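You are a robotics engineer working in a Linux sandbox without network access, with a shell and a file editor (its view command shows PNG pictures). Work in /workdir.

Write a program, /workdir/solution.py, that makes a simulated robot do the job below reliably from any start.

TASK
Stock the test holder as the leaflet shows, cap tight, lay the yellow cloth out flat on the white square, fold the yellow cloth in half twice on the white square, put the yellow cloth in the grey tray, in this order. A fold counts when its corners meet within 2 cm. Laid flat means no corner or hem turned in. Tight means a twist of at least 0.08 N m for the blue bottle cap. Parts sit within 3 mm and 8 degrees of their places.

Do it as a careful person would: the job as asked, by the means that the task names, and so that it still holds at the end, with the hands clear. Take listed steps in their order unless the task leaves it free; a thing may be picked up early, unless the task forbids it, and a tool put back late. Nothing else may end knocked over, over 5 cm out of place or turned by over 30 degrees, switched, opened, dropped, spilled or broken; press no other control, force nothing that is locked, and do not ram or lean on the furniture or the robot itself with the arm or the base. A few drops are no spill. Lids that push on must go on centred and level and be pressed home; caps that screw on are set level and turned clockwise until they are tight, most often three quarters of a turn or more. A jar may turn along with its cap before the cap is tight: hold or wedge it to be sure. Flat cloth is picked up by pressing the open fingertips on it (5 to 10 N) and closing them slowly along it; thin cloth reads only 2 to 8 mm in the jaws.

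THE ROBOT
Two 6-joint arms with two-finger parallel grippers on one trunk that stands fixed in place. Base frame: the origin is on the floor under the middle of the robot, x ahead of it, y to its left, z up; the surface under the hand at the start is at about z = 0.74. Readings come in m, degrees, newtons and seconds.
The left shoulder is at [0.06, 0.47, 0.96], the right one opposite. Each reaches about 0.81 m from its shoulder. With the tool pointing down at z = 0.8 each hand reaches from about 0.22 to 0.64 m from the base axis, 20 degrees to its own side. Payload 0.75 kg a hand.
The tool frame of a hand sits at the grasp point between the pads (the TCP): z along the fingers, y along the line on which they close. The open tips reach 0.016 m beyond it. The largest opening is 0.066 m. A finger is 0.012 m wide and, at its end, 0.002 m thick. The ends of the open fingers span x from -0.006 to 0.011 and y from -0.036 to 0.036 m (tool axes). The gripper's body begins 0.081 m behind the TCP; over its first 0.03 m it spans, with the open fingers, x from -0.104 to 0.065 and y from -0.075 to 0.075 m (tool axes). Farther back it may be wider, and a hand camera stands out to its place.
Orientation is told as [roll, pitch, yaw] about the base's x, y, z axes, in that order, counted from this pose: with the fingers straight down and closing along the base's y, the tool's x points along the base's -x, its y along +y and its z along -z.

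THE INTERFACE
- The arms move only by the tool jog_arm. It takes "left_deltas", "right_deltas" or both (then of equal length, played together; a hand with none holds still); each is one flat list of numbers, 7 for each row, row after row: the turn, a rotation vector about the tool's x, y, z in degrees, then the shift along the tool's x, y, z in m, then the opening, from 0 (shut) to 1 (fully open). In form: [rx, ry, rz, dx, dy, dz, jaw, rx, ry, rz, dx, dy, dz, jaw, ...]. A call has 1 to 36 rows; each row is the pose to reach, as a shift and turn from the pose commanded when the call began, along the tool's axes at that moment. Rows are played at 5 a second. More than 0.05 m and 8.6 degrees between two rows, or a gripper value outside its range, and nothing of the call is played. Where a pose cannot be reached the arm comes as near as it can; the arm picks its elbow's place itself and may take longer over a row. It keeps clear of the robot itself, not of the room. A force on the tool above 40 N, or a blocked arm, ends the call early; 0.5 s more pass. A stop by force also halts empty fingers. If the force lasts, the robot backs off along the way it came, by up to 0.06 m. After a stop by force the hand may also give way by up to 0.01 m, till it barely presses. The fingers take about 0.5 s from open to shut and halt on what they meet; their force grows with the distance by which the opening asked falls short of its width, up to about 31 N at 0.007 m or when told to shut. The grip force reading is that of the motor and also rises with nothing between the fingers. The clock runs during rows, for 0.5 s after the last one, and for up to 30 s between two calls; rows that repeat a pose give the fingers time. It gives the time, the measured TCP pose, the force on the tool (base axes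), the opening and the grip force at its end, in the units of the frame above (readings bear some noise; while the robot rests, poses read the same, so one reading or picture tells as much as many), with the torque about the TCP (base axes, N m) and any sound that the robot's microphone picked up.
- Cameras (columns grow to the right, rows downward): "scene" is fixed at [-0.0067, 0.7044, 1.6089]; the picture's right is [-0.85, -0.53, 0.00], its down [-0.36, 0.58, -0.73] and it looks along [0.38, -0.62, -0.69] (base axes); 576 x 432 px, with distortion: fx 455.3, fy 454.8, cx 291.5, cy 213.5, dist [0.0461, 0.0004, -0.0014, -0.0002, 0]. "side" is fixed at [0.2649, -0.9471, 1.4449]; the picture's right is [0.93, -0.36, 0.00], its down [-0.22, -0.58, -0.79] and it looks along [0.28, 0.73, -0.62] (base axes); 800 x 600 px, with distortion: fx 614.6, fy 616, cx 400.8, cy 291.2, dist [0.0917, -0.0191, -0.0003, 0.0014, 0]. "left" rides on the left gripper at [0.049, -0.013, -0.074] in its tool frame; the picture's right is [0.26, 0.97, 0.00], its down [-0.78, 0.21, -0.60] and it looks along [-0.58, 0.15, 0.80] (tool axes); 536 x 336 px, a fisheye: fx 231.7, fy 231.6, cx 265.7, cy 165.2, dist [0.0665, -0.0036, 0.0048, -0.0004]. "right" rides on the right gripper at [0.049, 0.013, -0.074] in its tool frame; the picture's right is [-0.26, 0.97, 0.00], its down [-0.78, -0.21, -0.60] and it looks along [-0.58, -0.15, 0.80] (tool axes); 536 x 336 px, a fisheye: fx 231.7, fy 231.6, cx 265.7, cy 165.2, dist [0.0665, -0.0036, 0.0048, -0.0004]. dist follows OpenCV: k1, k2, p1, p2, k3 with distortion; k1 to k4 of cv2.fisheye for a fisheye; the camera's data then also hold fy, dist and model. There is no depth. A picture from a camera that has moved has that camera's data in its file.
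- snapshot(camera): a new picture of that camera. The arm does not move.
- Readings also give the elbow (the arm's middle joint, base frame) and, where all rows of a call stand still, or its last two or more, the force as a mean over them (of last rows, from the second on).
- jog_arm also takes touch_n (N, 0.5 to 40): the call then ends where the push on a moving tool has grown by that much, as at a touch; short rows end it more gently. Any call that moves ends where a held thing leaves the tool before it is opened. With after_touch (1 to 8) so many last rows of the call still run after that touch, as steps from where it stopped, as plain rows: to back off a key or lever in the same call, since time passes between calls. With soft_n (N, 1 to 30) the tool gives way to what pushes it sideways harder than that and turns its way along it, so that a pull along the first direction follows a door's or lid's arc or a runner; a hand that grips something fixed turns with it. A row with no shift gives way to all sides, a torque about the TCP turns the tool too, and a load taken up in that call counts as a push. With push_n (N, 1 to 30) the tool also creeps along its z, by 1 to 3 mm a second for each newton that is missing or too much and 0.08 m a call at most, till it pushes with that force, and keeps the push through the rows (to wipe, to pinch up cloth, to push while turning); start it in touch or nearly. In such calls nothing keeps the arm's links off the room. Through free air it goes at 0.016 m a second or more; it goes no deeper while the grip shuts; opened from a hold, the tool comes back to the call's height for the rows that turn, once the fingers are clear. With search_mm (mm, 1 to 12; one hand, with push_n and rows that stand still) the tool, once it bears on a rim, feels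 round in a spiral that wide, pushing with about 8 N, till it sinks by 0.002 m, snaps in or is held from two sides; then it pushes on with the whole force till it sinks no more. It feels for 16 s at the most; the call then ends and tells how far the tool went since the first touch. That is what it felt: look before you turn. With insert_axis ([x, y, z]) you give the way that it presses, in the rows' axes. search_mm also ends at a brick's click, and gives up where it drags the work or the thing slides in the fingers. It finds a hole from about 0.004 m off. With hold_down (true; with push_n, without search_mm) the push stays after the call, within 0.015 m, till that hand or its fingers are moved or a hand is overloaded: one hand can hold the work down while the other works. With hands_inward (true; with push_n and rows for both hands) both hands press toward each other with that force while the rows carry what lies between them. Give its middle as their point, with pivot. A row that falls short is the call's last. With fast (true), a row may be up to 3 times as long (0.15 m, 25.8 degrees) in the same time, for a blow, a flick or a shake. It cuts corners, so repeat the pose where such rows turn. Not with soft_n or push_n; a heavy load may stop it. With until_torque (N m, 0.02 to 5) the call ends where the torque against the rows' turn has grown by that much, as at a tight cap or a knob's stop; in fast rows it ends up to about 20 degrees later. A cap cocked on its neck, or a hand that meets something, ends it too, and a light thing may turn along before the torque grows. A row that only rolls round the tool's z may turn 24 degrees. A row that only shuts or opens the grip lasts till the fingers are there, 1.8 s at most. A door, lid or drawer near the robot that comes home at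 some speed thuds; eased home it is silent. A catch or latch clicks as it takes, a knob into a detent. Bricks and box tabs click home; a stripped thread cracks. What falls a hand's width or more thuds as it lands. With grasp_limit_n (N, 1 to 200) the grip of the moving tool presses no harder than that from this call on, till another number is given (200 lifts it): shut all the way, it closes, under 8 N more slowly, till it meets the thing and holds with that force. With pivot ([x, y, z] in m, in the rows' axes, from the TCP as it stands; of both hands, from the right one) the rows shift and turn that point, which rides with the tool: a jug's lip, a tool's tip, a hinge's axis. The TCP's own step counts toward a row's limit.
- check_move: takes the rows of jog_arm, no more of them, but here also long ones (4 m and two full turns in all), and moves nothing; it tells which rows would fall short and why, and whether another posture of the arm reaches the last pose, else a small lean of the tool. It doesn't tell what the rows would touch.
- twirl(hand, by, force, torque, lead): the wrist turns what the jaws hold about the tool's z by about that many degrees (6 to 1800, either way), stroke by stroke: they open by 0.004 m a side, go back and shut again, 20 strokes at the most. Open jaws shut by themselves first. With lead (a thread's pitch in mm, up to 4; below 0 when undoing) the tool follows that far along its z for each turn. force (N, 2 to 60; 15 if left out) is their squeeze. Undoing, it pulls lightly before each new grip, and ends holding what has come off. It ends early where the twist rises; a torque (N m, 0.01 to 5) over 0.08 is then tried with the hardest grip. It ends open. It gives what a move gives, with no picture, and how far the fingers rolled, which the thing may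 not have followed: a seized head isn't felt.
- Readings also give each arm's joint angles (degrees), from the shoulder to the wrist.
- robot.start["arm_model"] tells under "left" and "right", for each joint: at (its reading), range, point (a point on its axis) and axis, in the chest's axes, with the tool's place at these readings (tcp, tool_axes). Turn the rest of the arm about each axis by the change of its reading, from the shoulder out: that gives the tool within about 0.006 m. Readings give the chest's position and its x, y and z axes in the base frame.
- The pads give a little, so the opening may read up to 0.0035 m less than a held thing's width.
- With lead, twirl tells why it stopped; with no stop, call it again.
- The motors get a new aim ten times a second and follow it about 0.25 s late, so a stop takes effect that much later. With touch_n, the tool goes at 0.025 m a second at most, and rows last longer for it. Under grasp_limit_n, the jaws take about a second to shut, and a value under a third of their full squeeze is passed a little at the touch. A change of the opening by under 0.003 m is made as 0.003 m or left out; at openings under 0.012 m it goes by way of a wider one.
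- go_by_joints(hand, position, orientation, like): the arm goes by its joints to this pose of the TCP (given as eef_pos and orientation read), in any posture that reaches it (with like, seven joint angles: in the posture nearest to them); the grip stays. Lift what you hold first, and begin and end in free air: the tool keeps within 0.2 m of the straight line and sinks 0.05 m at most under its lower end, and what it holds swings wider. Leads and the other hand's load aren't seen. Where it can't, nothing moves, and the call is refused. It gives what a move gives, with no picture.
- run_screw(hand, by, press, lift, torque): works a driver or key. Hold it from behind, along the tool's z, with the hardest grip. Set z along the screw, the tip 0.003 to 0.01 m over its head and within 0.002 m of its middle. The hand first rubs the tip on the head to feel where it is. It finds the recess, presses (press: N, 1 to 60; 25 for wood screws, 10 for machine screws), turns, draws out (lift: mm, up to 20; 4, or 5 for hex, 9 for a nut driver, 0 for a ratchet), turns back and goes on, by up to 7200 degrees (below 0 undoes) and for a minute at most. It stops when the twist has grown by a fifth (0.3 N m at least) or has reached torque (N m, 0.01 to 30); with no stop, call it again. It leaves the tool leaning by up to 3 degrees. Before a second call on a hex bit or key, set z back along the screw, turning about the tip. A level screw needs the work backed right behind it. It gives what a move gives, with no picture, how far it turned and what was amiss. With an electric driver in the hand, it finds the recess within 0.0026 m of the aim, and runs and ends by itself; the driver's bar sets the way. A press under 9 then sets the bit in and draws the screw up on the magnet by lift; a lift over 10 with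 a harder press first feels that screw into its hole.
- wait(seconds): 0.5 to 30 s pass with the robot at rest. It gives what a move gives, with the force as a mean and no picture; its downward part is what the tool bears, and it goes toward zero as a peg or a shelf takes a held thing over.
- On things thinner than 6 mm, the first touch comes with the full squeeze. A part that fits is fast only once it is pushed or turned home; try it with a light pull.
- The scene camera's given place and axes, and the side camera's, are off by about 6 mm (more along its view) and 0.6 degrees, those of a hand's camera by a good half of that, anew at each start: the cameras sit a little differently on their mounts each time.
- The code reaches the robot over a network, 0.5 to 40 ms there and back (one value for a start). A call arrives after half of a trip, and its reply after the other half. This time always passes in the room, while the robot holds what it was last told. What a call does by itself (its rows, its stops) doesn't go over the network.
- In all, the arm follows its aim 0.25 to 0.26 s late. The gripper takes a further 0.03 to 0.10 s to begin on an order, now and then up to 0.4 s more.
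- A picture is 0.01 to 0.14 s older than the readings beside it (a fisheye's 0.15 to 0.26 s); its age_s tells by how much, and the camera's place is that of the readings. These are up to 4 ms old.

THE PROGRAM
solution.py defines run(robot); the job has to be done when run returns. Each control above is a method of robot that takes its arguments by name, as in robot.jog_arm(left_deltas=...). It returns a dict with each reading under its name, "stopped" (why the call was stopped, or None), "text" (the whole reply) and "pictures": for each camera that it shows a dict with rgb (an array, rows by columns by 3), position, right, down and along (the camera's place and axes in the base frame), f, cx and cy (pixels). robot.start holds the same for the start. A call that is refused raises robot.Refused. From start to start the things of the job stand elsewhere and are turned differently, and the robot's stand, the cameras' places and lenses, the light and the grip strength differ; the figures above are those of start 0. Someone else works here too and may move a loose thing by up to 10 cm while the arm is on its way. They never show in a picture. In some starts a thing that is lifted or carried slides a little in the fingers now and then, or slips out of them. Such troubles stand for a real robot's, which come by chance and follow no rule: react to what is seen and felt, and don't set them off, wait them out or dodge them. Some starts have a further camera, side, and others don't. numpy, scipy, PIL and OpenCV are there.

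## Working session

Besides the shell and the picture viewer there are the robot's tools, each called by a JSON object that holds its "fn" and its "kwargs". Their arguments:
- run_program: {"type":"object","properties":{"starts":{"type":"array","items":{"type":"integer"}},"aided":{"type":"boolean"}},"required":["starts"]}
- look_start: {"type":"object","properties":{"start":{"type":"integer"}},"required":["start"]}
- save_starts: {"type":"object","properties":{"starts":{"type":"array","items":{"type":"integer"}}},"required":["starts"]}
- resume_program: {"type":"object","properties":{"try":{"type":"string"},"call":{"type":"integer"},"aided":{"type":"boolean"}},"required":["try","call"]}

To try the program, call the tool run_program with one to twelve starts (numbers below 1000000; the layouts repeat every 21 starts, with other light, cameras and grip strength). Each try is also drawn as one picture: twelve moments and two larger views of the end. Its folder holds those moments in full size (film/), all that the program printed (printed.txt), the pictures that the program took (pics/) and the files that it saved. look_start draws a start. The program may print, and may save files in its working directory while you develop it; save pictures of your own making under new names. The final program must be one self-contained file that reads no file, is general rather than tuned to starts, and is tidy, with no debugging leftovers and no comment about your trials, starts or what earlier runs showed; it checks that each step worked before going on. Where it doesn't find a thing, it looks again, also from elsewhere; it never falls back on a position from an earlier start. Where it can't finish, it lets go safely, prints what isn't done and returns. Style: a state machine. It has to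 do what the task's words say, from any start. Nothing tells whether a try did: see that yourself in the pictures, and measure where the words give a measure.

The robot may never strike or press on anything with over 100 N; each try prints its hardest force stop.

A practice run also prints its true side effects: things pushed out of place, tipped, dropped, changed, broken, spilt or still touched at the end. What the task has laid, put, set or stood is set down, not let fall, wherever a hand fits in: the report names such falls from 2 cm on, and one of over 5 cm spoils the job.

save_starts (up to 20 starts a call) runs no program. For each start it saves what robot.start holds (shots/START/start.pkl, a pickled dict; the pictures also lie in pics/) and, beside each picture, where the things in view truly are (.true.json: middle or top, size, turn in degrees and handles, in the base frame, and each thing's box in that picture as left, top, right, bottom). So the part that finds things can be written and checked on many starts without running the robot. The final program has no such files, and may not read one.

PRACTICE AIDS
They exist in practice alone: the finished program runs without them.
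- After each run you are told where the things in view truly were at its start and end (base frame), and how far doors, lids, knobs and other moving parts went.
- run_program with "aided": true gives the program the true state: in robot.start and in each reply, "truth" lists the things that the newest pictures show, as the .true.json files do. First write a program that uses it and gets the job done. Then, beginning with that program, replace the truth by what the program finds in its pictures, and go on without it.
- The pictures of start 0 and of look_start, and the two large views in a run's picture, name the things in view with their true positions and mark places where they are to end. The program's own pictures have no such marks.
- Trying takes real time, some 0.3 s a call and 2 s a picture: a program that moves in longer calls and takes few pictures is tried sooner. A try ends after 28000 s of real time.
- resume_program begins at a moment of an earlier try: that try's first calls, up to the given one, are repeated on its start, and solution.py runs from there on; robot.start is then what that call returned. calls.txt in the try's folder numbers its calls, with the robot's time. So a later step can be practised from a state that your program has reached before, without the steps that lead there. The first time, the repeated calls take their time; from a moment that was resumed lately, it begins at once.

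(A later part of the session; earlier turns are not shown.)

```bash
cd /workdir; cat src/f_room.py src/g_parts.py
```

```text
# ---------------------------------------------------------------- the workplace

class Workplace:
    """What is known of the bench, and the means to look at it and to get about over it."""

    BENCH_GUESS = 0.74
    # Places to look from: x, y, z, heading, lean and roll of the hand.
    SURVEY = {
        "right": [(0.42, -0.50, 1.02, 0, 0, 0), (0.54, -0.44, 0.93, 5, 0, 50), (0.60, -0.42, 0.98, 5, 10, -40),
                  (0.42, -0.30, 0.95, -20, 25, 0), (0.56, -0.26, 0.94, 25, 0, -70), (0.40, -0.33, 0.96, 65, 25, -20),
                  (0.34, -0.22, 1.03, 40, 0, -20), (0.56, -0.18, 1.0, 30, 10, 10), (0.54, -0.10, 0.95, 35, 15, 120),
                  (0.45, -0.02, 0.94, 50, 15, -50)],
        "left": [(0.40, 0.38, 1.03, -15, 0, 0), (0.52, 0.30, 0.94, -20, 0, -60), (0.58, 0.22, 1.0, -25, 10, 30),
                 (0.40, 0.24, 0.95, 10, 25, 0), (0.36, 0.16, 1.03, -45, 0, 20), (0.42, 0.26, 0.95, -75, 25, 20),
                 (0.53, 0.10, 0.96, -35, 15, -120), (0.46, 0.03, 0.94, -48, 15, 45), (0.52, 0.08, 1.0, -40, 15, 0)],
    }

    def __init__(self, robot):
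        self.robot, self.estimate = robot, Estimate()
        self.arms = [Arm(robot, hand) for hand in HANDS]
        self.cameras = {arm: Camera(arm, robot.start["pictures"][arm.hand], self.estimate) for arm in self.arms}
        self.bench, self.calibrated = self.BENCH_GUESS, False
        self.holder = self.tray = self.square = None
        self.goals, self.seated, self.loose = [], [], []
        self.clutter, self.heap, self.bare = np.zeros((3,) + BENCH_GRID.shape)

    def look(self, arm):
        arm.pause()
        return View(self.cameras[arm], self.robot.snapshot(camera=arm.hand)["pictures"][arm.hand])

    def bodies(self, without=None):
        known = self.loose + self.seated + (self.holder.tubes if self.holder else [])
        return [body for body in known if body is not without]

    def room_at(self, X, without=None, cloth=True):
        """How far points lie from everything but the bench top itself."""
        heights = BENCH_GRID.read(np.maximum(self.clutter, self.heap * cloth), X)
        room = np.where(heights > 0.002, X[..., 2] - self.bench - heights, 0.1)
        low, high = X.reshape(-1, 3).min(0) - 0.08, X.reshape(-1, 3).max(0) + 0.08
        near = [body for body in self.bodies(without) if np.all((low < body.middle) & (body.middle < high))]
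        for thing in near + [fixture for fixture in (self.holder, self.tray) if fixture]:
            room = np.minimum(room, thing.distance(X))
        return room

    def clearance(self, poses, opening, without=None, held=None, cloth=True):
        """The least room that a hand, with what it holds, has in each of some poses."""
        points, margins = hand_points(opening)
        if held:
            points, margins = np.vstack([points, held.skin]), np.r_[margins, np.full(len(held.skin), 0.004)]
        X = points @ np.array([R.T for _, R in poses]) + np.array([p for p, _ in poses])[:, None]
        over_bench = np.where(margins > 0, X[..., 2] - self.bench + 0.004, 0.1)
        return (np.minimum(self.room_at(X, without, cloth), over_bench) - margins).min(1)

    def travel(self, arm, pose, held=None, opening=None, least_rise=0.0):
        """Take a hand to a pose, going over whatever is in the way."""
        here, goal = arm.pose, arm.joints_for(*pose, margin=0.0)
        if goal is None:
            raise Failed(f"the {arm.hand} hand cannot reach {np.round(pose[0], 3)}")
        wide = max(arm.opening, opening or 0.0)
        for level in min(here[0][2], pose[0][2]) + np.arange(0.0, 0.3, 0.02):
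            up = self.raised(arm, here, max(level - here[0][2], least_rise))
            down = self.raised(arm, pose, level - pose[0][2])[::-1]
            first, last = ([arm.q] + up)[-1], (down + [goal])[0]
            across = [first + (last - first) * s for s in np.linspace(0, 1, 4 + int(np.abs(last - first).max() / 0.08))]
            room = self.clearance([arm.chain.pose(q + arm.offsets) for q in across], wide, held=held)
            ends = np.minimum(np.arange(len(room)), np.arange(len(room))[::-1])
            if np.all(room > np.minimum(0.005 * (1 + ends), 0.02)):
                break
        else:
            raise Failed(f"the {arm.hand} hand finds no clear way")
        other = self.other(arm)
        if min(arm.gap_to(other, q, other.q) for q in up + across + down + [goal]) < 0.008:
            raise Blocked(f"the {other.hand} arm is in the way of the other")
        if arm.astray or not held:
            if up:
                play({arm: arm.commands_for(up)})
            up = []
            if not held and self.swing_is_safe(first, last, arm):
                if opening is not None and abs(opening - arm.opening) > 0.002:
                    arm.grip(opening)
                arm.swing(last)
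                first = last
            elif arm.astray:
                arm.swing(arm.q)
        count = arm.rows_needed([arm.chain.pose(last)], 0.035, arm.chain.pose(first))[0]
        count = max(count, int(np.abs(last - first).max() / 0.13))
        path = up + [first + (last - first) * s for s in np.arange(1, count + 1) / count] + down[1:] + [goal]
        if np.abs(np.array(path) - arm.q).max() > 0.02 or opening is not None and abs(opening - arm.opening) > 0.002:
            if not play({arm: arm.commands_for(path)}, opening):
                raise Failed(f"the {arm.hand} arm was stopped on its way: {arm.reply['stopped']}")

    def swing_is_safe(self, first, last, arm):
        return min(arm.chain.pose(q)[0][2] for q in (first, last)) > self.bench + 0.18

    @staticmethod
    def raised(arm, pose, rise):
        """Motor angles that lift a pose, drawing it in where the reach runs out."""
        path, (p, R) = [], pose
        for _ in range(int(np.ceil(rise / 0.02 - 0.1))):
            p = p + UP * 0.02
            for inward in np.arange(0.0, 0.03, 0.004):
                q = arm.joints_for(p - toward(arm.heading_to(p)) * inward, R, margin=0.0)
                if q is not None:
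                    p = p - toward(arm.heading_to(p)) * inward
                    path.append(q)
                    break
        return path

    def park(self, arm):
        side = np.sign(arm.chain.shoulder[1])
        pose = np.array([0.36, 0.52 * side, self.bench + 0.26]), tool_axes(10 * side)
        if norm(arm.pose[0] - pose[0]) > 0.1:
            self.travel(arm, pose, opening=arm.MAX_OPENING)

    def park_both(self):
        try:
            self.park(self.arms[0])
        except Blocked:
            self.park(self.arms[1])
        for arm in self.arms:
            self.park(arm)

    def free(self, arm):
        """Set down what a hand holds where it is, and raise the hand."""
        if arm.astray:
            arm.swing(arm.q)
        if arm.jaw < 0.05 and arm.opening > 0.001:
            with contextlib.suppress(Failed):
                arm.shift(UP * min(self.bench + 0.025 - arm.pose[0][2], 0.0), step=0.01, touch_n=10)
            arm.grip(max(arm.opening + 0.012, 0.03), rows=3)
        path = self.raised(arm, arm.pose, min(self.bench + 0.16 - arm.pose[0][2], 0.06))
        if path:
            play({arm: arm.commands_for(path)})

    def other(self, arm):
        return self.arms[1 - self.arms.index(arm)]

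    def look_from(self, arm, poses):
        self.park(self.other(arm))
        views = []
        for pose in poses:
            self.travel(arm, pose, opening=arm.MAX_OPENING)
            views.append(self.look(arm))
        return views

    def look_round(self, shift):
        """Views from all the places to look from, each shifted a little where the arm can do that."""
        views = []
        for arm in self.arms:
            poses = [(np.array(stand[:3]), tool_axes(*stand[3:])) for stand in self.SURVEY[arm.hand]]
            views += self.look_from(arm, [(p if arm.joints_for(p + shift, R) is None else p + shift, R) for p, R in poses])
        return views

    def look_at(self, point):
        """Views of a point from three sides, by the nearer hand."""
        arm = min(self.arms, key=lambda arm: arm.distance_to(point))
        out, poses = arm.heading_to(point), []
        for aside in (0.1, 0.0, -0.1):
            way = at_height(point - arm.chain.shoulder, 0.0) - toward(out) * 0.04 + toward(out + 90) * aside
            p = at_height(arm.chain.shoulder + unit(way) * np.clip(norm(way), 0.3, 0.48), self.bench + 0.22)
            poses.append((p, tool_axes(out - 300 * aside, 14)))
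        return self.look_from(arm, poses)

    def calibrate(self, views):
        before = self.estimate.x, self.estimate.cov
        if np.median(calibrate(self.estimate, views)) < 15:
            self.estimate.x, self.estimate.cov = before
            raise Failed("the pictures have too little in common to calibrate the arms")
        for arm in self.arms:
            arm.offsets = self.estimate[arm.hand + " joints"]
        for view in views:
            del view.depth
        self.calibrated = True

    def find_fixtures(self, views):
        whiteness = BENCH_GRID.vote(views, self.bench + 0.012, "white")[0]
        self.holder = self.holder or Holder.find(views, whiteness, self.bench)
        self.square = self.square or Square.find(views, BENCH_GRID.vote(views, self.bench, "white")[0], self.bench)
        self.tray = Tray.find(views, whiteness, self.bench)
        if not (self.holder and self.square and self.tray):
            raise Failed("the holder, the square or the tray is not to be seen")
        self.bench = (self.holder.origin[2] + self.square.origin[2]) / 2
        self.goals = self.goals or self.holder.stock()

    def find_tray(self):
        """Make sure of the tray's place."""
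        views = self.look_at(self.tray.origin)
        tray = Tray.find(views, BENCH_GRID.vote(views, self.bench + 0.012, "white")[0], self.bench)
        if tray is None:
            self.find_fixtures(self.look_round(0.0))
        else:
            note("tray", (tray.origin - self.tray.origin) * 1e3)
            self.tray = tray

    def sits(self, views, goal):
        """Whether some views show a part in its place."""
        near = nearest_views(views, goal.at(goal.shape.length), 5) or views
        others = self.holder.tubes + [body for body in self.seated if body is not goal]
        seen, met = fit_body(near, goal, goal.middle, shifts(*np.diag([0.002, 0.002, 0.002])), others)
        colour = colour_fit(near, [seen], hiders=others)[0]
        note("sits", goal.shape.name, round(met, 2), round(colour, 2), (seen.foot - goal.foot) * 1e3)
        return met > 0.35 and colour > 0.5 and norm((seen.foot - goal.foot)[:2]) < 0.0035 and seen.foot[2] < goal.foot[2] + 0.007

    def map_bench(self, views):
        """Note what stands where, apart from the parts and the fixtures. Gives the cells in which parts may be."""
        grid, floor = BENCH_GRID, at_height(BENCH_GRID.xy, self.bench)
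        heights = skyline(views, self.bench)
        yellow, blue, black = grid.vote(views, self.bench + 0.012, "yellow", "blue", "black")
        cloth = ndimage.binary_opening(yellow > 0.6, np.ones((5, 5)))
        blue, black = (large_patches(share > 0.4, 0.003) for share in (blue, black))
        in_tray = np.abs(self.tray.own(floor)[..., :2]).max(-1) < Tray.HALF + 0.004
        modelled = ndimage.binary_dilation((self.holder.distance(floor) < 0.004) | in_tray | cloth, iterations=6)
        large = ndimage.binary_opening(heights > 0.01, np.ones((15, 15)))
        large = ndimage.binary_dilation(large & ~modelled, iterations=2)
        self.clutter = ndimage.maximum_filter(heights * large * ~modelled, 3)
        self.heap = heights * ndimage.binary_dilation(cloth, iterations=1)
        self.bare = ndimage.binary_closing(grid.vote(views, self.bench, "bench")[0] > 0.5, np.ones((7, 7)))

        front = np.median(grid.xy[0, self.bare.argmax(1), 0])
        self.clutter[grid.xy[..., 0] < front + 0.03] = 0.0

        # Blue cloth beside the square hides its own flanks; it is a low heap that rises from its edge.
        beyond = np.abs(self.square.own(floor)[..., :2]).max(-1) - Square.HALF
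        heap = ndimage.binary_propagation(blue & (beyond < 0.08), mask=blue)
        around = ndimage.distance_transform_edt(~heap) * grid.cell < 0.1 * heap.any()
        self.clutter[around] = np.minimum(self.clutter, np.clip(1.5 * (beyond - 0.01), 0, 0.06))[around]
        return ~large & ~ndimage.binary_dilation(blue | black, iterations=3)

    def take_stock(self, views):
        """Find the parts: those in their places, those on the bench, and any that have strayed."""
        free = self.map_bench(views)
        self.seated = [goal for goal in self.goals if self.sits(views, goal)]
        wanted = [goal.shape for goal in self.goals if goal not in self.seated]
        off_holder = self.holder.distance(at_height(BENCH_GRID.xy, self.bench)) > 0.004
        found = [pose for shape in dict.fromkeys(wanted) for pose in find_resting(views, self.bench, free & off_holder, shape)]
        sure = distinct(found, wanted, 0.55)
        for shape in dict.fromkeys(wanted):
            if sum(part.shape is shape for part in sure) < wanted.count(shape):
                found += find_strayed(views, self.bench, free, shape, self.seated + sure, self.holder.tubes)
        self.loose = distinct(found, wanted, 0.33)


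# ---------------------------------------------------------------- handling the parts

PAD = np.array([0.003, 0.0, 0.011])
GRIP_HEIGHT = {BOTTLE: 0.038, CAP: 0.008, LOUPE: 0.028, BRUSH: 0.056, CELL: 0.036}


def hold(shape, angle):
    """A part between the pads, in tool axes, with its top turned by an angle from the wrist toward the tool's x."""
    axis = about("y", -angle) @ -UP
    pad = PAD * [shape is not CAP, 1, 1]
    return Body(shape, pad - axis * GRIP_HEIGHT[shape], axis)


def pose_holding(held, body, spin):
    """The tool's pose that puts a held part where a body is, spun about the body's axis by so many degrees."""
    R = frame_around(body.axis) @ about("z", spin) @ frame_around(held.axis).T
    return body.foot - R @ held.foot, R


def pose_near(held, body, R):
    """The tool's pose that puts a held part where a body is, with the least turn from given axes."""
    R = rotation(np.cross(R @ held.axis, body.axis)) @ R
    return body.foot - R @ held.foot, R


class Transfer:
    """One carry of a part: the arm, the tool's poses at both ends, and where the part is to go."""

    def __init__(self, arm, part, target, pick, place):
        self.arm, self.part, self.target, self.pick, self.place = arm, part, target, pick, place


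class Planner:
    """Chooses how to take a part and where to put it, by way of the bench where it cannot go straight home."""

    ANGLES = (0, 15, -15, 30, -30, 45, -45, 55, -55, 70, -70, 90, -90, 110, -110, 125, -125, 135, -135, 150, -150)

    def __init__(self, place, part, goal, spare_cloth=True):
        self.place, self.part, self.goal, self.spare_cloth, self.known = place, part, goal, spare_cloth, {}

    def best_pose(self, arm, body, angle):
        """The cost and the tool's pose of the best way to have a part there in a certain hold.
        The closing fingers swing a lying brush into line, so it may be taken askew."""
        if (arm, body, angle) not in self.known:
            best = np.inf, None
            for askew in (0, 20, -20, 35, -35) if body is self.part and body.shape is BRUSH else (0,):
                if best[0] > abs(askew) / 12:
                    best = min(best, self.search(arm, body, angle, askew), key=lambda option: option[0])
            self.known[arm, body, angle] = best
        return self.known[arm, body, angle]

    def search(self, arm, body, angle, askew):
        held, options, grip = hold(body.shape, angle), [], body.at(GRIP_HEIGHT[body.shape])
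        opening = 2 * body.shape.radius + (0.008 if body is self.goal else 0.012 + 0.0003 * abs(askew))
        swung = body.moved(grip - about("z", askew) @ grip, about("z", askew))
        for spin in range(0, 360, 10):
            p, R = pose_holding(held, swung, spin)
            if R[2, 2] > -0.55 or abs(R[2, 1]) > 0.2:
                continue
            tips = p[2] + hand_points(opening)[0][:16] @ R[2]
            p = p + UP * max(self.place.bench + 0.001 - tips.min(), 0.0)
            joints = [arm.joints_for(p + UP * rise, R) for rise in (0.0, 0.05)]
            if all(q is not None for q in joints):
                options.append((max(map(arm.strain, joints)) + 3 * abs(R[2, 1]) + abs(askew) / 12, (p, R)))
        if not options or askew and self.place.room_at(swung.skin, self.part, cloth=False).min() < 0.002:
            return np.inf, None
        poses = [(p + UP * rise, R) for _, (p, R) in options for rise in (0.0, 0.015, 0.035)]
        room = self.place.clearance(poses, opening, without=self.part, cloth=self.spare_cloth).reshape(-1, 3).min(1)
        costs = np.where(room > 0.0015, [cost for cost, _ in options] + 2 * ramp(room, 0.009, 0.0015), np.inf)
        return costs.min(), options[np.argmin(costs)][1]

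    def transfer(self, source, target):
        """The cost and the best way of one carry."""
        best = np.inf, None
        for arm in self.place.arms:
            if max(arm.distance_to(source.middle), arm.distance_to(target.middle)) > 0.76:
                continue
            for angle in self.ANGLES[:1] if target is self.goal and target.shape is CAP else self.ANGLES:
                leans = [abs(abs(angle) - angle_between(body.axis, UP)) for body in (source, target)]
                cost = sum((lean / 45) ** 2 for lean in leans) + 0.3 * (angle < 0)
                if max(leans) < 56 and cost < best[0]:
                    ends = []
                    for body in (target, source):
                        more, pose = self.best_pose(arm, body, angle) if cost < best[0] else (np.inf, None)
                        cost, ends = cost + more, [pose] + ends
                    if cost < best[0]:
                        best = cost, Transfer(arm, source, target, *ends)
        return best

    def free_spots(self):
        """Bare places on the bench, those that suit the arm at the holder first."""
        place, grid = self.place, Grid([0.32, -0.5], [0.62, 0.3], 0.03)
        spots = grid.xy.reshape(-1, 2)
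        around = np.vstack([circle(12) * radius for radius in (0.0, 0.018, 0.036, 0.05)])
        free = place.room_at(at_height(spots[:, None] + around[:, :2], place.bench + 0.004), self.part).min(1) > 0.004
        free &= BENCH_GRID.read(place.bare, spots[:, None] + around[:24, :2]).min(1) > 0.5
        free &= np.abs(place.tray.own(at_height(spots, 0.0))[:, :2]).max(1) > Tray.HALF
        main = min(place.arms, key=lambda arm: arm.distance_to(self.goal.foot))
        reached = np.any([(arm.distance_to(spots) < 0.72) & (arm.distance_to(self.part.middle) < 0.76) for arm in place.arms], 0)
        spots = spots[free & reached]
        cost = np.abs(main.distance_to(spots) - 0.48) + 0.15 * norm(spots - self.part.middle[:2]) + 0.04 * (spots[:, 0] < 0.34)
        return spots[np.argsort(cost)], main

    def next_transfer(self):
        direct = self.transfer(self.part, self.goal)
        if direct[0] < 4.5:
            return direct[1]
        spots, main = self.free_spots()
        shape, options, tried = self.part.shape, [(direct[0] - 2, direct[1])], []
        for spot in spots:
            if any(norm(spot - other) < 0.04 for other in tried):
                continue
            tried.append(spot)
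            lying = [toward(main.heading_to(spot) + turn) for turn in (180, 140, 220, 90, 270)]
            for axes in ([] if shape is BRUSH else [[UP]]) + ([lying] if self.part.axis[2] < 0.5 else []):
                for axis in axes:
                    target = resting(shape, spot, self.place.bench, axis)
                    cost, first = self.transfer(self.part, target)
                    gain = main.distance_to(self.part.middle) - main.distance_to(spot) + 0.3 * (axis[2] - self.part.axis[2])
                    if first:
                        rest = self.transfer(target, self.goal)[0]
                        options.append((0.5 * cost + (rest if rest < np.inf else 10 - gain if gain > 0.03 else np.inf), first))
            if sum(cost < 10 for cost, _ in options) >= 4 or len(tried) > 14:
                break
        cost, best = min(options, key=lambda option: option[0])
        if cost == np.inf:
            raise Failed(f"no hand can get at the {shape.name}")
        return best
```

```bash
cd /workdir; cat src/h_stock.py; cat tools/nw.py
```

```text
class Carry:
    """Carries out a transfer."""

    def __init__(self, place, transfer):
        self.place, self.transfer, self.arm, self.shape = place, transfer, transfer.arm, transfer.part.shape
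        self.held = None

    def pick_up(self):
        """Look at the part from close by and take it."""
        place, arm, part, shape, (p, R) = self.place, self.arm, self.transfer.part, self.shape, self.transfer.pick
        opening = 2 * shape.radius + 0.012 + 0.017 * abs(part.axis @ R[:, 1])
        top = max(part.at(0)[2], part.at(shape.length)[2]) + shape.radius * (abs(part.axis[2]) < 0.5)
        rise = min(max(top + 0.028 - p[2], 0.04), 0.05)
        place.park(place.other(arm))
        place.travel(arm, (p + UP * rise, R), opening=max(opening, 0.04))
        view, others = place.look(arm), place.bodies(without=part)
        seen, met = settle([view], part, others)
        note("pick", round(met, 2), colour_fit([view], [seen], hiders=others), (seen.middle - part.middle) * 1e3)
        if met * colour_fit([view], [seen], hiders=others)[0] < 0.2:
            raise Moved(f"the {shape.name} is not where it was")
        p, R = pose_near(part.seen_from(p, R), seen, R)
        arm.move([(p + UP * rise * 0.6, R)], opening=opening)
        if not arm.move([(p, R)], step=0.015, touch_n=18) or arm.pose[0][2] > p[2] + 0.006:
            raise Moved(f"something is in the way of the {shape.name}")
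        if abs(arm.pose[0][2] - p[2]) > 0.0015:
            play({arm: arm.commands_for([arm.joints_for(p, R, margin=-9.0)])})
        if norm((arm.pose[0] - p)[:2]) > 0.0015:
            arm.aim(np.zeros(3), p, within=0.001)
        arm.grip(0.0, rows=3)
        place.loose.remove(part)
        note("gripped", (arm.pose[0] - p) * 1e3, arm.opening)
        if not self.grips:
            raise Moved(f"the fingers did not find the {shape.name}")
        held = seen.seen_from(*arm.pose)
        height, axis = (PAD - held.foot) @ held.axis, unit(held.axis * [1, 0, 1])
        self.held = Body(shape, held.at(height) * [1, 0, 1] - axis * height, axis)

    @property
    def grips(self):
        width = 2 * self.shape.radius_at(GRIP_HEIGHT[self.shape] - 0.004)
        return width - 0.007 < self.arm.opening < 2 * self.shape.radius + 0.004

    @property
    def body(self):
        return self.held.moved(*self.arm.pose)

    def check_grip(self):
        if not self.grips:
            self.held = None
            raise Moved(f"the {self.shape.name} has slipped out of the fingers")

    def check_hold(self, doubt):
        """See how the part lies in the hand; in doubt, or if it is not as expected, look how it has slid."""
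        view = self.place.look(self.arm)
        self.check_grip()
        p, R = view.tool
        pad = p + R @ PAD

        def fit(slide, turn):
            swung = rotation(R[:, 1] * np.radians(turn))
            guess = self.held.moved(p, R).moved(pad - swung @ pad - UP * slide, swung)
            freedoms = shifts(R[:, 0] * 0.002, R[:, 1] * 0.0005, R[:, 2] * 0.002) + turns(R[:, 1] * 1.5, R[:, 0] * 0.7)
            seen, met = fit_body([view], guess, pad, freedoms, reaches=(0.004, 0.002, 0.001, 0.0006))
            return met * colour_fit([view], [seen])[0], seen

        score, seen = fit(0.0, 0)
        note("hold", round(score, 2), (seen.seen_from(p, R).foot - self.held.foot) * 1e3, round(angle_between(seen.axis, R @ self.held.axis), 1))
        if doubt or score < 0.3:
            best = max(itertools.starmap(fit, itertools.product((0.0, 0.004, 0.008, 0.013), (0, 7, -7, 15, -15))), key=lambda pair: pair[0])
            note("slid?", round(best[0], 2), (best[1].seen_from(p, R).foot - self.held.foot) * 1e3, round(angle_between(best[1].axis, R @ self.held.axis), 1))
            if best[0] > max(1.4 * score, 0.35):
                score, seen = best
        if score > 0.2:
            self.held = seen.seen_from(p, R)
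        return view

    def over(self, point, height):
        return pose_near(self.held, Body(self.shape, point + UP * height, self.transfer.target.axis), self.transfer.place[1])

    def bring_over(self, point, doubt=False):
        try:
            self.place.travel(self.arm, self.over(point, 0.016), held=self.held, least_rise=0.02)
        finally:
            self.check_grip()
        return self.check_hold(doubt)

    def lower_to(self, height, step):
        self.arm.shift(UP * (height - self.body.foot[2]), step=step)

    def enter(self, mouth, depth):
        """Lead the part's foot into a mouth. Tells whether it went in by a depth."""
        arm = self.arm
        arm.move([self.over(mouth, 0.006)], step=0.005)
        arm.aim(self.held.foot, mouth)
        self.lower_to(mouth[2] - depth - 0.003, 0.004)
        note("enter", (self.body.foot - mouth) * 1e3, arm.force)
        if self.body.foot[2] > mouth[2] - depth:
            arm.press(8, search_mm=4, insert_axis=(arm.pose[1].T @ -UP).tolist())
            note("searched", (self.body.foot - mouth) * 1e3, arm.force)
        self.check_grip()
        return self.body.foot[2] < mouth[2] - depth and norm((self.body.foot - mouth)[:2]) < 0.005

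    def let_go(self):
        arm = self.arm
        if arm.astray:
            arm.swing(arm.q)
        arm.bear(arm.q, np.zeros(3))
        arm.grip(2 * self.shape.radius + 0.008, rows=2)
        self.held = None
        arm.shift(UP * 0.05, step=0.02)

    def set_down(self):
        """Put the part on the bench, for another grip."""
        target = self.transfer.target
        self.bring_over(target.foot)
        self.arm.move([self.over(target.foot, 0.006), self.over(target.foot, -0.002)], step=0.005)
        self.let_go()
        self.place.loose.append(target)

    def put_back(self):
        """Put the part down where it came from."""
        transfer = self.transfer
        self.transfer = Transfer(self.arm, transfer.part, transfer.part, transfer.pick, transfer.pick)
        self.set_down()

    def seat(self):
        """Put the part into its socket."""
        place, goal = self.place, self.transfer.target
        for attempt in range(3):
            tube = place.holder.tube_at(goal.foot)
            view = self.bring_over(tube.at(tube.shape.length), doubt=attempt > 0)
            holder, _ = place.holder.fit([view], shifts(*np.diag([0.002, 0.002, 0.0005])) + turns(UP * 0.3),
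                                         others=[*place.seated, self.held.moved(*view.tool)], reaches=(0.003, 0.0015, 0.001))
            tube = holder.tube_at(goal.foot)
            if self.enter(tube.at(tube.shape.length), 0.003):
                self.lower_to(tube.at(Holder.PLATE)[2] - 0.002, 0.008)
                note("home", (self.body.foot - tube.at(Holder.PLATE)) * 1e3, self.arm.force)
                if self.body.foot[2] < tube.at(Holder.PLATE)[2] + 0.008:
                    return self.let_go()
            self.lower_to(tube.at(tube.shape.length)[2] + 0.02, 0.01)
        raise Failed(f"the {self.shape.name} does not go into its socket")

    def set_on_bottle(self):
        """Put the cap on the bottle's neck, and keep hold of it."""
        place = self.place
        for attempt in range(3):
            bottle = place.goals[0]
            view = self.bring_over(bottle.at(BOTTLE.length), doubt=attempt > 0)
            bottle, _ = fit_body([view], bottle, bottle.at(BOTTLE.length), shifts(*np.diag([0.002, 0.002, 0.0005])),
                                 others=[self.held.moved(*view.tool), place.holder.tubes[0]], reaches=(0.003, 0.0015, 0.001))
            if self.enter(bottle.at(BOTTLE.length), 0.002):
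                return
            self.lower_to(bottle.at(BOTTLE.length)[2] + 0.02, 0.01)
        raise Failed("the cap does not go onto the bottle")


class Capping:
    """Screws the cap down. The bottle would spin in its socket, so for the last turn it is tilted until it jams."""

    PITCH, THREAD = 0.003, 530
    ROLL_LIMIT, JAM_TILT, TIGHT = 160, 5.5, 0.12

    def __init__(self, place, arm):
        self.place, self.arm, self.turned = place, arm, 0.0
        if arm.astray:
            arm.swing(arm.q)
        arm.bear(arm.q, -UP * 3)
        self.start = arm.pose[0]

    def joints(self, tilt=0.0):
        """Motor angles with the fingers on the cap, as far down as it has got, tilted sideways with the bottle."""
        arm, side = self.arm, toward(self.arm.heading_to(self.start) + 90)
        p = self.start - UP * self.PITCH * min(self.turned, self.THREAD) / 360
        pivot, swung = at_height(p, self.place.bench + 0.017), rotation(np.cross(UP, side) * np.radians(tilt))
        q = arm.joints_for(pivot + swung @ (p - pivot), swung @ tool_axes(arm.heading_to(p)), margin=0.0)
        if q is None:
            raise Failed("the hand cannot stand upright over the bottle")
        return np.r_[q[:5], arm.q[5]], side

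    @property
    def roll_left(self):
        return self.ROLL_LIMIT - np.degrees(self.arm.q[5])

    def new_grip(self):
        arm = self.arm
        arm.grip(2 * CAP.radius + 0.01)
        arm.roll(self.roll_left - 2 * self.ROLL_LIMIT)
        play({arm: arm.commands_for([self.joints()[0]])})
        arm.grip(0.0, rows=2)

    def turn(self, degrees):
        """Turn the cap a little further. Gives the twist that is then read."""
        twist = self.arm.roll(degrees)
        self.turned += degrees
        if abs(self.arm.opening - 2 * CAP.radius) > 0.005:
            raise Moved("the fingers have lost the cap")
        return twist

    def stroke(self, degrees, wedge=0.0, enough=np.inf):
        """Turn the cap with one grip, wedged by a sideways force if one is given, until the twist is enough.
        Gives the twists that were read."""
        q, side = self.joints(self.JAM_TILT if wedge else 0.0)
        self.arm.bear(q, side * wedge - UP * 4)
        count, twists = int(np.ceil(degrees / (25 if wedge else 80))), []
        while len(twists) < count and sum(twists[-4:-1]) / 3 < enough:
            twists.append(self.turn(degrees / count))
        self.arm.bear(self.joints()[0], np.zeros(3))
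        note("twist", wedge, round(self.turned), np.round(twists, 2), (self.arm.pose[0] - self.start) * 1e3, self.arm.opening)
        return twists

    def tighten(self):
        """Tells whether the twist rose well beyond that of the running thread."""
        twists = []
        while self.turned < 390:
            if self.roll_left < 60:
                self.new_grip()
            twists += self.stroke(min(400 - self.turned, self.roll_left))
        enough = np.clip(np.median(twists), 0.09, 0.13) + self.TIGHT
        for wedge in (6, 7, 9):
            self.new_grip()
            twists = self.stroke(self.roll_left, wedge, enough)
            if max(sum(twists[-4:-1]), sum(twists[-3:])) / 3 >= enough:
                return True
        return False
"""workplaces and views from runs of the new harness"""
import sys; sys.path.insert(0,'/workdir/tools')
from dev import *
import lib
src=open('/workdir/exp/dbg.py').read(); exec(src[src.index('def restore'):src.index('def note')])
def job_at(run,call=1e9):
    start,S=pickle.load(open(f'/workdir/runs/{run}/states.pkl','rb')); c=[x for x in S if x[0]<=call][-1]
    J=Job(types.SimpleNamespace(start=start)); restore(J,c[3]); return J
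def all_views(run,J=None):
    J=J or job_at(run); s,log=load(run); W=J.place; A={a.hand:a for a in W.arms}
    return J,views_of(log,A,{a.hand:W.cameras[a] for a in W.arms}),log
def truth_of(v,name): return [t for t in v.truth or [] if t['name']==name]
```

```bash
cd /workdir; sed -n 1,330p src/i_cloth.py
```

```text
# ---------------------------------------------------------------- seeing the cloth

CLOTH_GRID = Grid([0.18, -0.72], [0.76, 0.54], 0.002)
CLOTH_SIDE = 0.25


def flat(heading):
    return toward(heading)[:2]


class Tip:
    """A pointed place of the cloth's outline, and how much it differs from a corner that lies flat."""

    def __init__(self, point, inward, oddness):
        self.point, self.inward, self.oddness = point, inward, oddness


class Outline:
    """The cloth as seen from above."""

    def __init__(self, views, z):
        grid = CLOTH_GRID
        yellow, seen = np.ones(grid.shape, np.float32), np.zeros(grid.shape, bool)
        for view in views:
            sees, rgb = grid.look(view, z)
            yellow[sees] = np.minimum(yellow[sees], likeness("cloth", rgb))
            seen |= sees
        patches, count = ndimage.label(ndimage.binary_opening((yellow > 0.5) & seen, np.ones((3, 3))))
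        sizes = np.bincount(patches.ravel())[1:]
        if not count or sizes.max() * grid.cell ** 2 < 0.003:
            raise Moved("the cloth is not to be seen")
        self.mask = ndimage.binary_fill_holes(ndimage.binary_closing(patches == 1 + sizes.argmax(), iterations=2))
        self.whole = seen[ndimage.binary_dilation(self.mask, iterations=2)].mean() > 0.998
        self.measure()

    def measure(self):
        grid = CLOTH_GRID
        self.share, self.centre = self.mask.sum() * (grid.cell / CLOTH_SIDE) ** 2, grid.xy[self.mask].mean(0)
        self.inside = (ndimage.distance_transform_edt(self.mask) - ndimage.distance_transform_edt(~self.mask)) * grid.cell
        border = max(cv2.findContours(self.mask.astype(np.uint8), cv2.RETR_EXTERNAL, cv2.CHAIN_APPROX_NONE)[0], key=len)
        self.border = border[:, 0] * grid.cell + grid.low
        self.box = cv2.boxPoints(cv2.minAreaRect(self.border.astype(np.float32))).astype(float)
        self.sides = norm(self.box[1:3] - self.box[:2]) + grid.cell
        self.gaps = norm(self.box[:, None] - self.border).min(1)
        self.tips = self.find_tips()

    def depth_at(self, X):
        return CLOTH_GRID.read(self.inside + 1, X) - 1

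    def reach(self, point, heading):
        """How far the cloth goes on from a point."""
        steps = np.arange(0.0, 0.4, 0.001)
        return steps[np.argmax(self.depth_at(point + steps[:, None] * flat(heading)) < 0)]

    def axis_near(self, heading):
        """The heading along a side of the cloth that comes nearest to a given one."""
        return heading + wrap(4 * (heading_of(self.box[1] - self.box[0]) - heading)) / 4

    def widths(self, heading):
        """The cloth's length along a heading, near its one side, in the middle and near its other side."""
        spots = [self.centre + flat(heading + side) * max(self.reach(self.centre, heading + side) - 0.025, 0) * abs(side) / 90
                 for side in (90, 0, -90)]
        return np.array([self.reach(spot, heading) + self.reach(spot, heading + 180) for spot in spots])

    def folds(self):
        """How many times the cloth is neatly folded in half: 0 if it lies flat, None if it is in disorder."""
        widths = np.array([self.widths(self.axis_near(0) + turn) for turn in (0, 90)])
        halved = widths.mean(1) < 0.75 * CLOTH_SIDE
        least, most = np.where(halved, 0.115, 0.238), np.where(halved, 0.141 if halved.all() else 0.138, 0.27)
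        neat = np.all((least < widths.min(1)) & (widths.max(1) < most)) and self.gaps.max() < 0.016
        return int(halved.sum()) if neat and (halved.any() or self.share > 1.0) else None

    def midway(self, point, heading):
        """The middle of the cloth on a line through a point."""
        return point + flat(heading) * (self.reach(point, heading) - self.reach(point, heading + 180)) / 2

    def find_tips(self):
        lengths = np.r_[0, np.cumsum(norm(np.diff(self.border, axis=0)))]
        border = np.stack([np.interp(np.arange(0, lengths[-1], 0.002), lengths, column) for column in self.border.T], 1)
        smooth, angles = ndimage.gaussian_filter1d(border, 1.0, axis=0, mode="wrap"), []
        for reach in (26, 13):
            back, ahead = (unit(np.roll(smooth, k, 0) - smooth) for k in (reach, -reach))
            inward = unit(back + ahead)
            angles.append(np.where(self.depth_at(smooth + 0.008 * inward) > 0.002,
                                   np.degrees(np.arccos(np.clip(np.sum(back * ahead, 1), -1, 1))), 180))
        sharpest = (angles[1] == ndimage.minimum_filter1d(angles[1], 25, mode="wrap")) & (angles[1] < 150)
        return [Tip(border[k], inward[k], (abs(angles[0][k] - 93) + abs(angles[1][k] - 96)) / 40) for k in np.flatnonzero(sharpest)]

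    def spot_near(self, point, closing, opening):
        """The place nearest to a point where both fingertips, closing along a heading, come down on cloth."""
        spots = CLOTH_GRID.xy[self.mask]
        spots = spots[norm(spots - point) < 0.08]
        half = flat(closing) * opening / 2
        good = np.minimum(self.depth_at(spots + half), self.depth_at(spots - half)) > 0.009
        return spots[good][np.argmin(norm(spots[good] - point))] if good.any() else None

    def hems(self, tried):
        """Pairs of tips that may be the ends of one hem, with a cost for each, the likeliest first.
        Tips at the places that have been tried count as less likely."""
        pairs = []
        for first, second in itertools.combinations(self.tips, 2):
            span = second.point - first.point
            across = (self.border - first.point) @ unit([-span[1], span[0]])
            beyond = min(across.max(), -across.min())
            length = (norm(span) - CLOTH_SIDE) / (0.02 if norm(span) > CLOTH_SIDE else 0.1 - 0.08 * self.share)
            again = sum(norm(tip.point - xy) < 0.06 for tip in (first, second) for xy in tried)
            if norm(span) > 0.12:
                pairs.append((min(first.oddness, 2) + min(second.oddness, 2) + abs(length) + beyond / 0.02 + 1.2 * again, first, second))
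        return sorted(pairs, key=lambda pair: pair[0])


# ---------------------------------------------------------------- handling the cloth

class Pinch:
    """Where a hand takes the cloth; its fingers close across the heading. `inward` leads to more of the cloth."""

    def __init__(self, hands, arm, spot, heading, inward):
        self.arm, self.spot, self.heading, self.inward = arm, spot, heading, at_height(unit(inward), 0.0)
        self.cost, self.pose = hands.pose(arm, hands.point(spot), heading, level=True)
        if self.pose and hands.place.clearance([self.pose], hands.OPENING, cloth=False)[0] < 0.004:
            self.cost, self.pose = np.inf, None


class EdgePinch:
    """Takes all layers at an edge of the folded cloth: one fingertip presses on them, and the other, a little
    lower, scrapes over the bench toward it and pushes them up into a ridge."""

    OUTSIDE, INSIDE, PUSH, DRAG, MOST_TILT = 0.005, 0.04, 6.5, 2.5, 14.0

    def __init__(self, hands, arm, edge, inward, side, thickness):
        self.hands, self.arm, self.inward, self.thickness = hands, arm, toward(inward), thickness
        self.heading, self.sense, self.span = inward + side, -np.sign(side), self.OUTSIDE + self.INSIDE
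        self.spot = edge + flat(inward) * self.INSIDE
        self.cost, self.last = hands.pose(arm, hands.point(self.spot, thickness / 2), self.heading, True, self.tilt_at(0.0))
        self.pose = self.last and self.pose_at(self.span)
        if self.pose and (arm.joints_for(*self.pose, margin=1.0) is None
                          or hands.place.clearance([self.pose], self.span, cloth=False)[0] < 0.004):
            self.cost, self.pose = np.inf, None

    def tilt_at(self, opening):
        return self.sense * min(np.degrees(np.arctan2(self.thickness, opening + 0.002)), self.MOST_TILT)

    def pose_at(self, opening):
        (p, R), tip = self.last, self.hands.point(self.spot, self.thickness / 2)
        T = rotation(toward(self.heading) * np.radians(self.tilt_at(opening) - self.tilt_at(0.0)))
        return tip + T @ (p - tip) - self.inward * opening / 2, T @ R

    def push_at(self, opening, drag):
        q = self.arm.joints_for(*self.pose_at(opening), margin=-9.0)
        return self.arm.command_to_push(q, self.inward * drag - UP * self.PUSH)

    def take(self):
        hands, arm = self.hands, self.arm
        hands.place.park(hands.place.other(arm))
        hands.approach({arm: (self.pose[0] + UP * 0.06, self.pose[1])}, self.span)
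        hands.shift({arm: self.pose}, UP * 0.004, step=0.015)
        play({arm: [self.push_at(self.span, 0.0)]})
        note("down", (hands.tip(arm) - at_height(self.spot, hands.place.bench) + self.inward * self.span / 2) * 1e3)
        while True:
            openings = np.r_[np.linspace(arm.opening, 0.0, 2 + int(arm.opening / 0.004))[1:], 0.0]
            if play({arm: [self.push_at(opening, self.DRAG) for opening in openings]}, 0.0):
                break
            arm.check_stop()
            arm.jaw = arm.opening / arm.MAX_OPENING
        arm.grip(0.0, rows=2)
        note("shut", (hands.tip(arm) - at_height(self.spot, hands.place.bench)) * 1e3, arm.opening, arm.squeeze)


class Hands:
    """Handles cloth, with one hand or with both side by side."""

    OPENING, PUSH, THINNEST = 0.046, 4.0, 0.001
    TIP, TIP_WIDTH = np.array([0.004, 0.0, 0.016]), 0.0085

    def __init__(self, place):
        self.place = place

    def point(self, xy, height=0.0):
        return at_height(xy, self.place.bench + height)

    def pose(self, arm, tip, heading, level, tilt=0.0):
        """The cost and the pose that bring the fingertips to a point, closing across a heading. If `level`, the
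        line between them is tilted about that heading by no more than the given angle."""
        best, way = (np.inf, None), heading if level else arm.heading_to(tip)
        steepest = 55 + 29 * ramp(tip[2] - self.place.bench, 0.03, 0.12)
        for lean in np.arange(steepest, -40 if level else 0, -2):
            R = tool_axes(way, lean, heading - way)
            if R[2, 0] > np.sin(np.radians(steepest - 14)) and steepest < 70:
                continue
            R = rotation(toward(heading) * np.radians(tilt)) @ R
            p = tip - R @ self.TIP + UP * abs(R[2, 0]) * self.TIP_WIDTH / 2
            q = arm.joints_for(p, R)
            cost = np.inf if q is None else arm.strain(q) + (lean / 45) ** 2 + 0.2 - 0.9 * R[:, 2] @ toward(arm.heading_to(tip))
            if cost < best[0]:
                best = cost, (p, R)
        return best

    def tip(self, arm):
        p, R = arm.pose
        return p + R @ self.TIP

    def pinches(self, arm, outline, point, heading):
        """The ways to pinch the cloth near a point, the best first; it is best with the given heading."""
        ways = []
        for change in (0, 22, -22, 45, -45, 68, -68, 90):
            spot = outline.spot_near(point, heading + change + 90, self.OPENING)
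            for flip in (0, 180) if spot is not None else ():
                ways.append(Pinch(self, arm, spot, heading + change + flip, spot - point))
                ways[-1].cost += abs(change) / 25 + (norm(spot - point) - self.OPENING / 2 - 0.01) / 0.02
        return sorted((pinch for pinch in ways if pinch.pose), key=lambda pinch: pinch.cost)

    def approach(self, poses, opening):
        """Take each hand to a pose, whichever has to go first."""
        for attempt in range(4):
            try:
                for arm in list(poses)[::(-1) ** attempt]:
                    self.place.travel(arm, poses[arm], opening=opening)
                return
            except Blocked:
                if attempt == 3:
                    raise
                if attempt > 0:
                    self.place.park_both()

    def lead(self, ways, **options):
        """Lead the hands through their poses, and on to the last even if the cloth slips."""
        while not move(ways, **options):
            for arm in ways:
                arm.check_stop()
            arm, way = next(iter(ways.items()))
            nearest = int(np.argmin([norm(p - arm.pose[0]) for p, _ in way]))
            note("lead stopped", arm.reply["stopped"][8:40], [(a.opening, a.squeeze) for a in ways])
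            ways = {arm: way[nearest:] for arm, way in ways.items()}

    def shift(self, poses, vector, **options):
        self.lead({arm: [(p + vector, R)] for arm, (p, R) in poses.items()}, **options)

    def nip(self, poses, opening):
        """Press the open fingertips on the cloth, close them slowly along it and lift them a little."""
        self.shift(poses, UP * 0.003, step=0.015)
        pushes = {arm: [arm.command_to_push(arm.joints_for(*pose, margin=-9.0), -UP * self.PUSH)] for arm, pose in poses.items()}
        play(pushes)
        while not play({arm: push * (1 + int(max(arm.opening for arm in poses) / 0.004)) for arm, push in pushes.items()}, 0.0):
            for arm in poses:
                arm.check_stop()
                arm.jaw = arm.opening / arm.MAX_OPENING
        self.shift(poses, UP * 0.012, step=0.006, rest=2)
        note("took", opening, [(arm.hand[0], arm.opening) for arm in poses])

    def take(self, pinches, retry):
        """Pinch the cloth up with each hand; one that comes up empty may try again with a wider span."""
        poses = {pinch.arm: pinch.pose for pinch in pinches}
        if len(poses) == 1:
            self.place.park(self.place.other(*poses))
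        self.approach({arm: (p + UP * 0.06, R) for arm, (p, R) in poses.items()}, self.OPENING)
        self.nip(poses, self.OPENING)
        for pinch in pinches if retry else ():
            arm, (p, R) = pinch.arm, pinch.pose
            if arm.opening < self.THINNEST and arm.joints_for(p + pinch.inward * 0.01, R) is not None:
                arm.move([(p + UP * 0.03, R)])
                arm.grip(self.OPENING + 0.012)
                self.nip({arm: (p + pinch.inward * 0.01, R)}, self.OPENING + 0.012)
        if min(arm.opening for arm in poses) < self.THINNEST:
            self.open_out(poses)
            raise Moved("the fingers did not get hold of the cloth")

    def open_out(self, poses, ends=None):
        """Open the fingertips lightly pressed down, which flattens what they pinched; they may glide on meanwhile."""
        def at(share, *heights):
            return {arm: [(p + UP * height, R) for height in heights for p, R in [between(pose, (ends or poses)[arm], share)]]
                    for arm, pose in poses.items()}

        self.lead(at(0.0, -0.006), step=0.005)
        self.lead(at(0.15, -0.006), step=0.012, opening=0.014)
        self.lead(at(0.55, -0.006), step=0.006, rest=0 if ends else 4, opening=self.OPENING + 0.003)
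        if ends:
            self.lead(at(1.0, -0.006), step=0.008)
        self.lead(at(0.9, 0.015, 0.06), step=0.02)

    def stretch(self):
        """Draw the hands apart until the cloth between them is taut. Gives their distance."""
        left, right = arms = self.place.arms
        poses, span = [arm.pose for arm in arms], self.tip(left) - self.tip(right)
        for more in np.arange(0.016, 0.33 - norm(span), 0.016):
            self.lead({arm: [(p + unit(span) * more * share, R)] for arm, (p, R), share in zip(arms, poses, (0.5, -0.5))})
            short = norm(span) + more - norm(self.tip(left) - self.tip(right))
            if short > 0.011 or min(left.opening, right.opening) < self.THINNEST:
                break
        note("stretch", round(norm(span), 3), round(norm(self.tip(left) - self.tip(right)), 3), left.opening, right.opening)
        return norm(self.tip(left) - self.tip(right))

    def look(self, centre, z=0.003):
        """The cloth's outline, seen from both sides if it can be."""
        place, views, stands = self.place, [], {}
        for arm in place.arms:
            side = np.sign(arm.chain.shoulder[1])
            way = np.array([centre[0] - 0.08, centre[1] + 0.19 * side, 0.0]) - at_height(arm.chain.shoulder, 0.0)
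            if norm(way) < 0.66:
                stands[arm] = at_height(arm.chain.shoulder + unit(way) * np.clip(norm(way), 0.28, 0.52), place.bench + 0.28)
            else:
                place.park(arm)
        for lean in (8, 32):
            self.approach({arm: (p, tool_axes(heading_of(centre - p[:2]) - 12 * np.sign(arm.chain.shoulder[1]), lean))
                           for arm, p in stands.items()}, Arm.MAX_OPENING)
            views += [place.look(arm) for arm in stands]
        note(views=views)
        return Outline(views, place.bench + z)

    def find(self, spots, z):
        """The cloth's whole outline, looked for at one place after another."""
        for spot in spots:
            with contextlib.suppress(Moved):
                outline = self.look(spot, z)
                return outline if outline.whole else self.look(outline.centre, z)
        raise Moved("the cloth is not to be seen")


class Course:
    """A way to take the cloth with one hand or two, carry it, and lay it down so that it trails behind them.

    A station is the point between the hands, its height, the share of the turn that they have made, and maybe a tilt.
    """

    def __init__(self, hands, pinches, turn):
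        self.hands, self.pinches, self.turn = hands, pinches, turn
        self.here = np.mean([pinch.spot for pinch in pinches], 0)
        self.width = 2 * norm(pinches[0].spot - self.here)
        self.cost = sum(pinch.cost for pinch in pinches) + abs(turn) / 100
```

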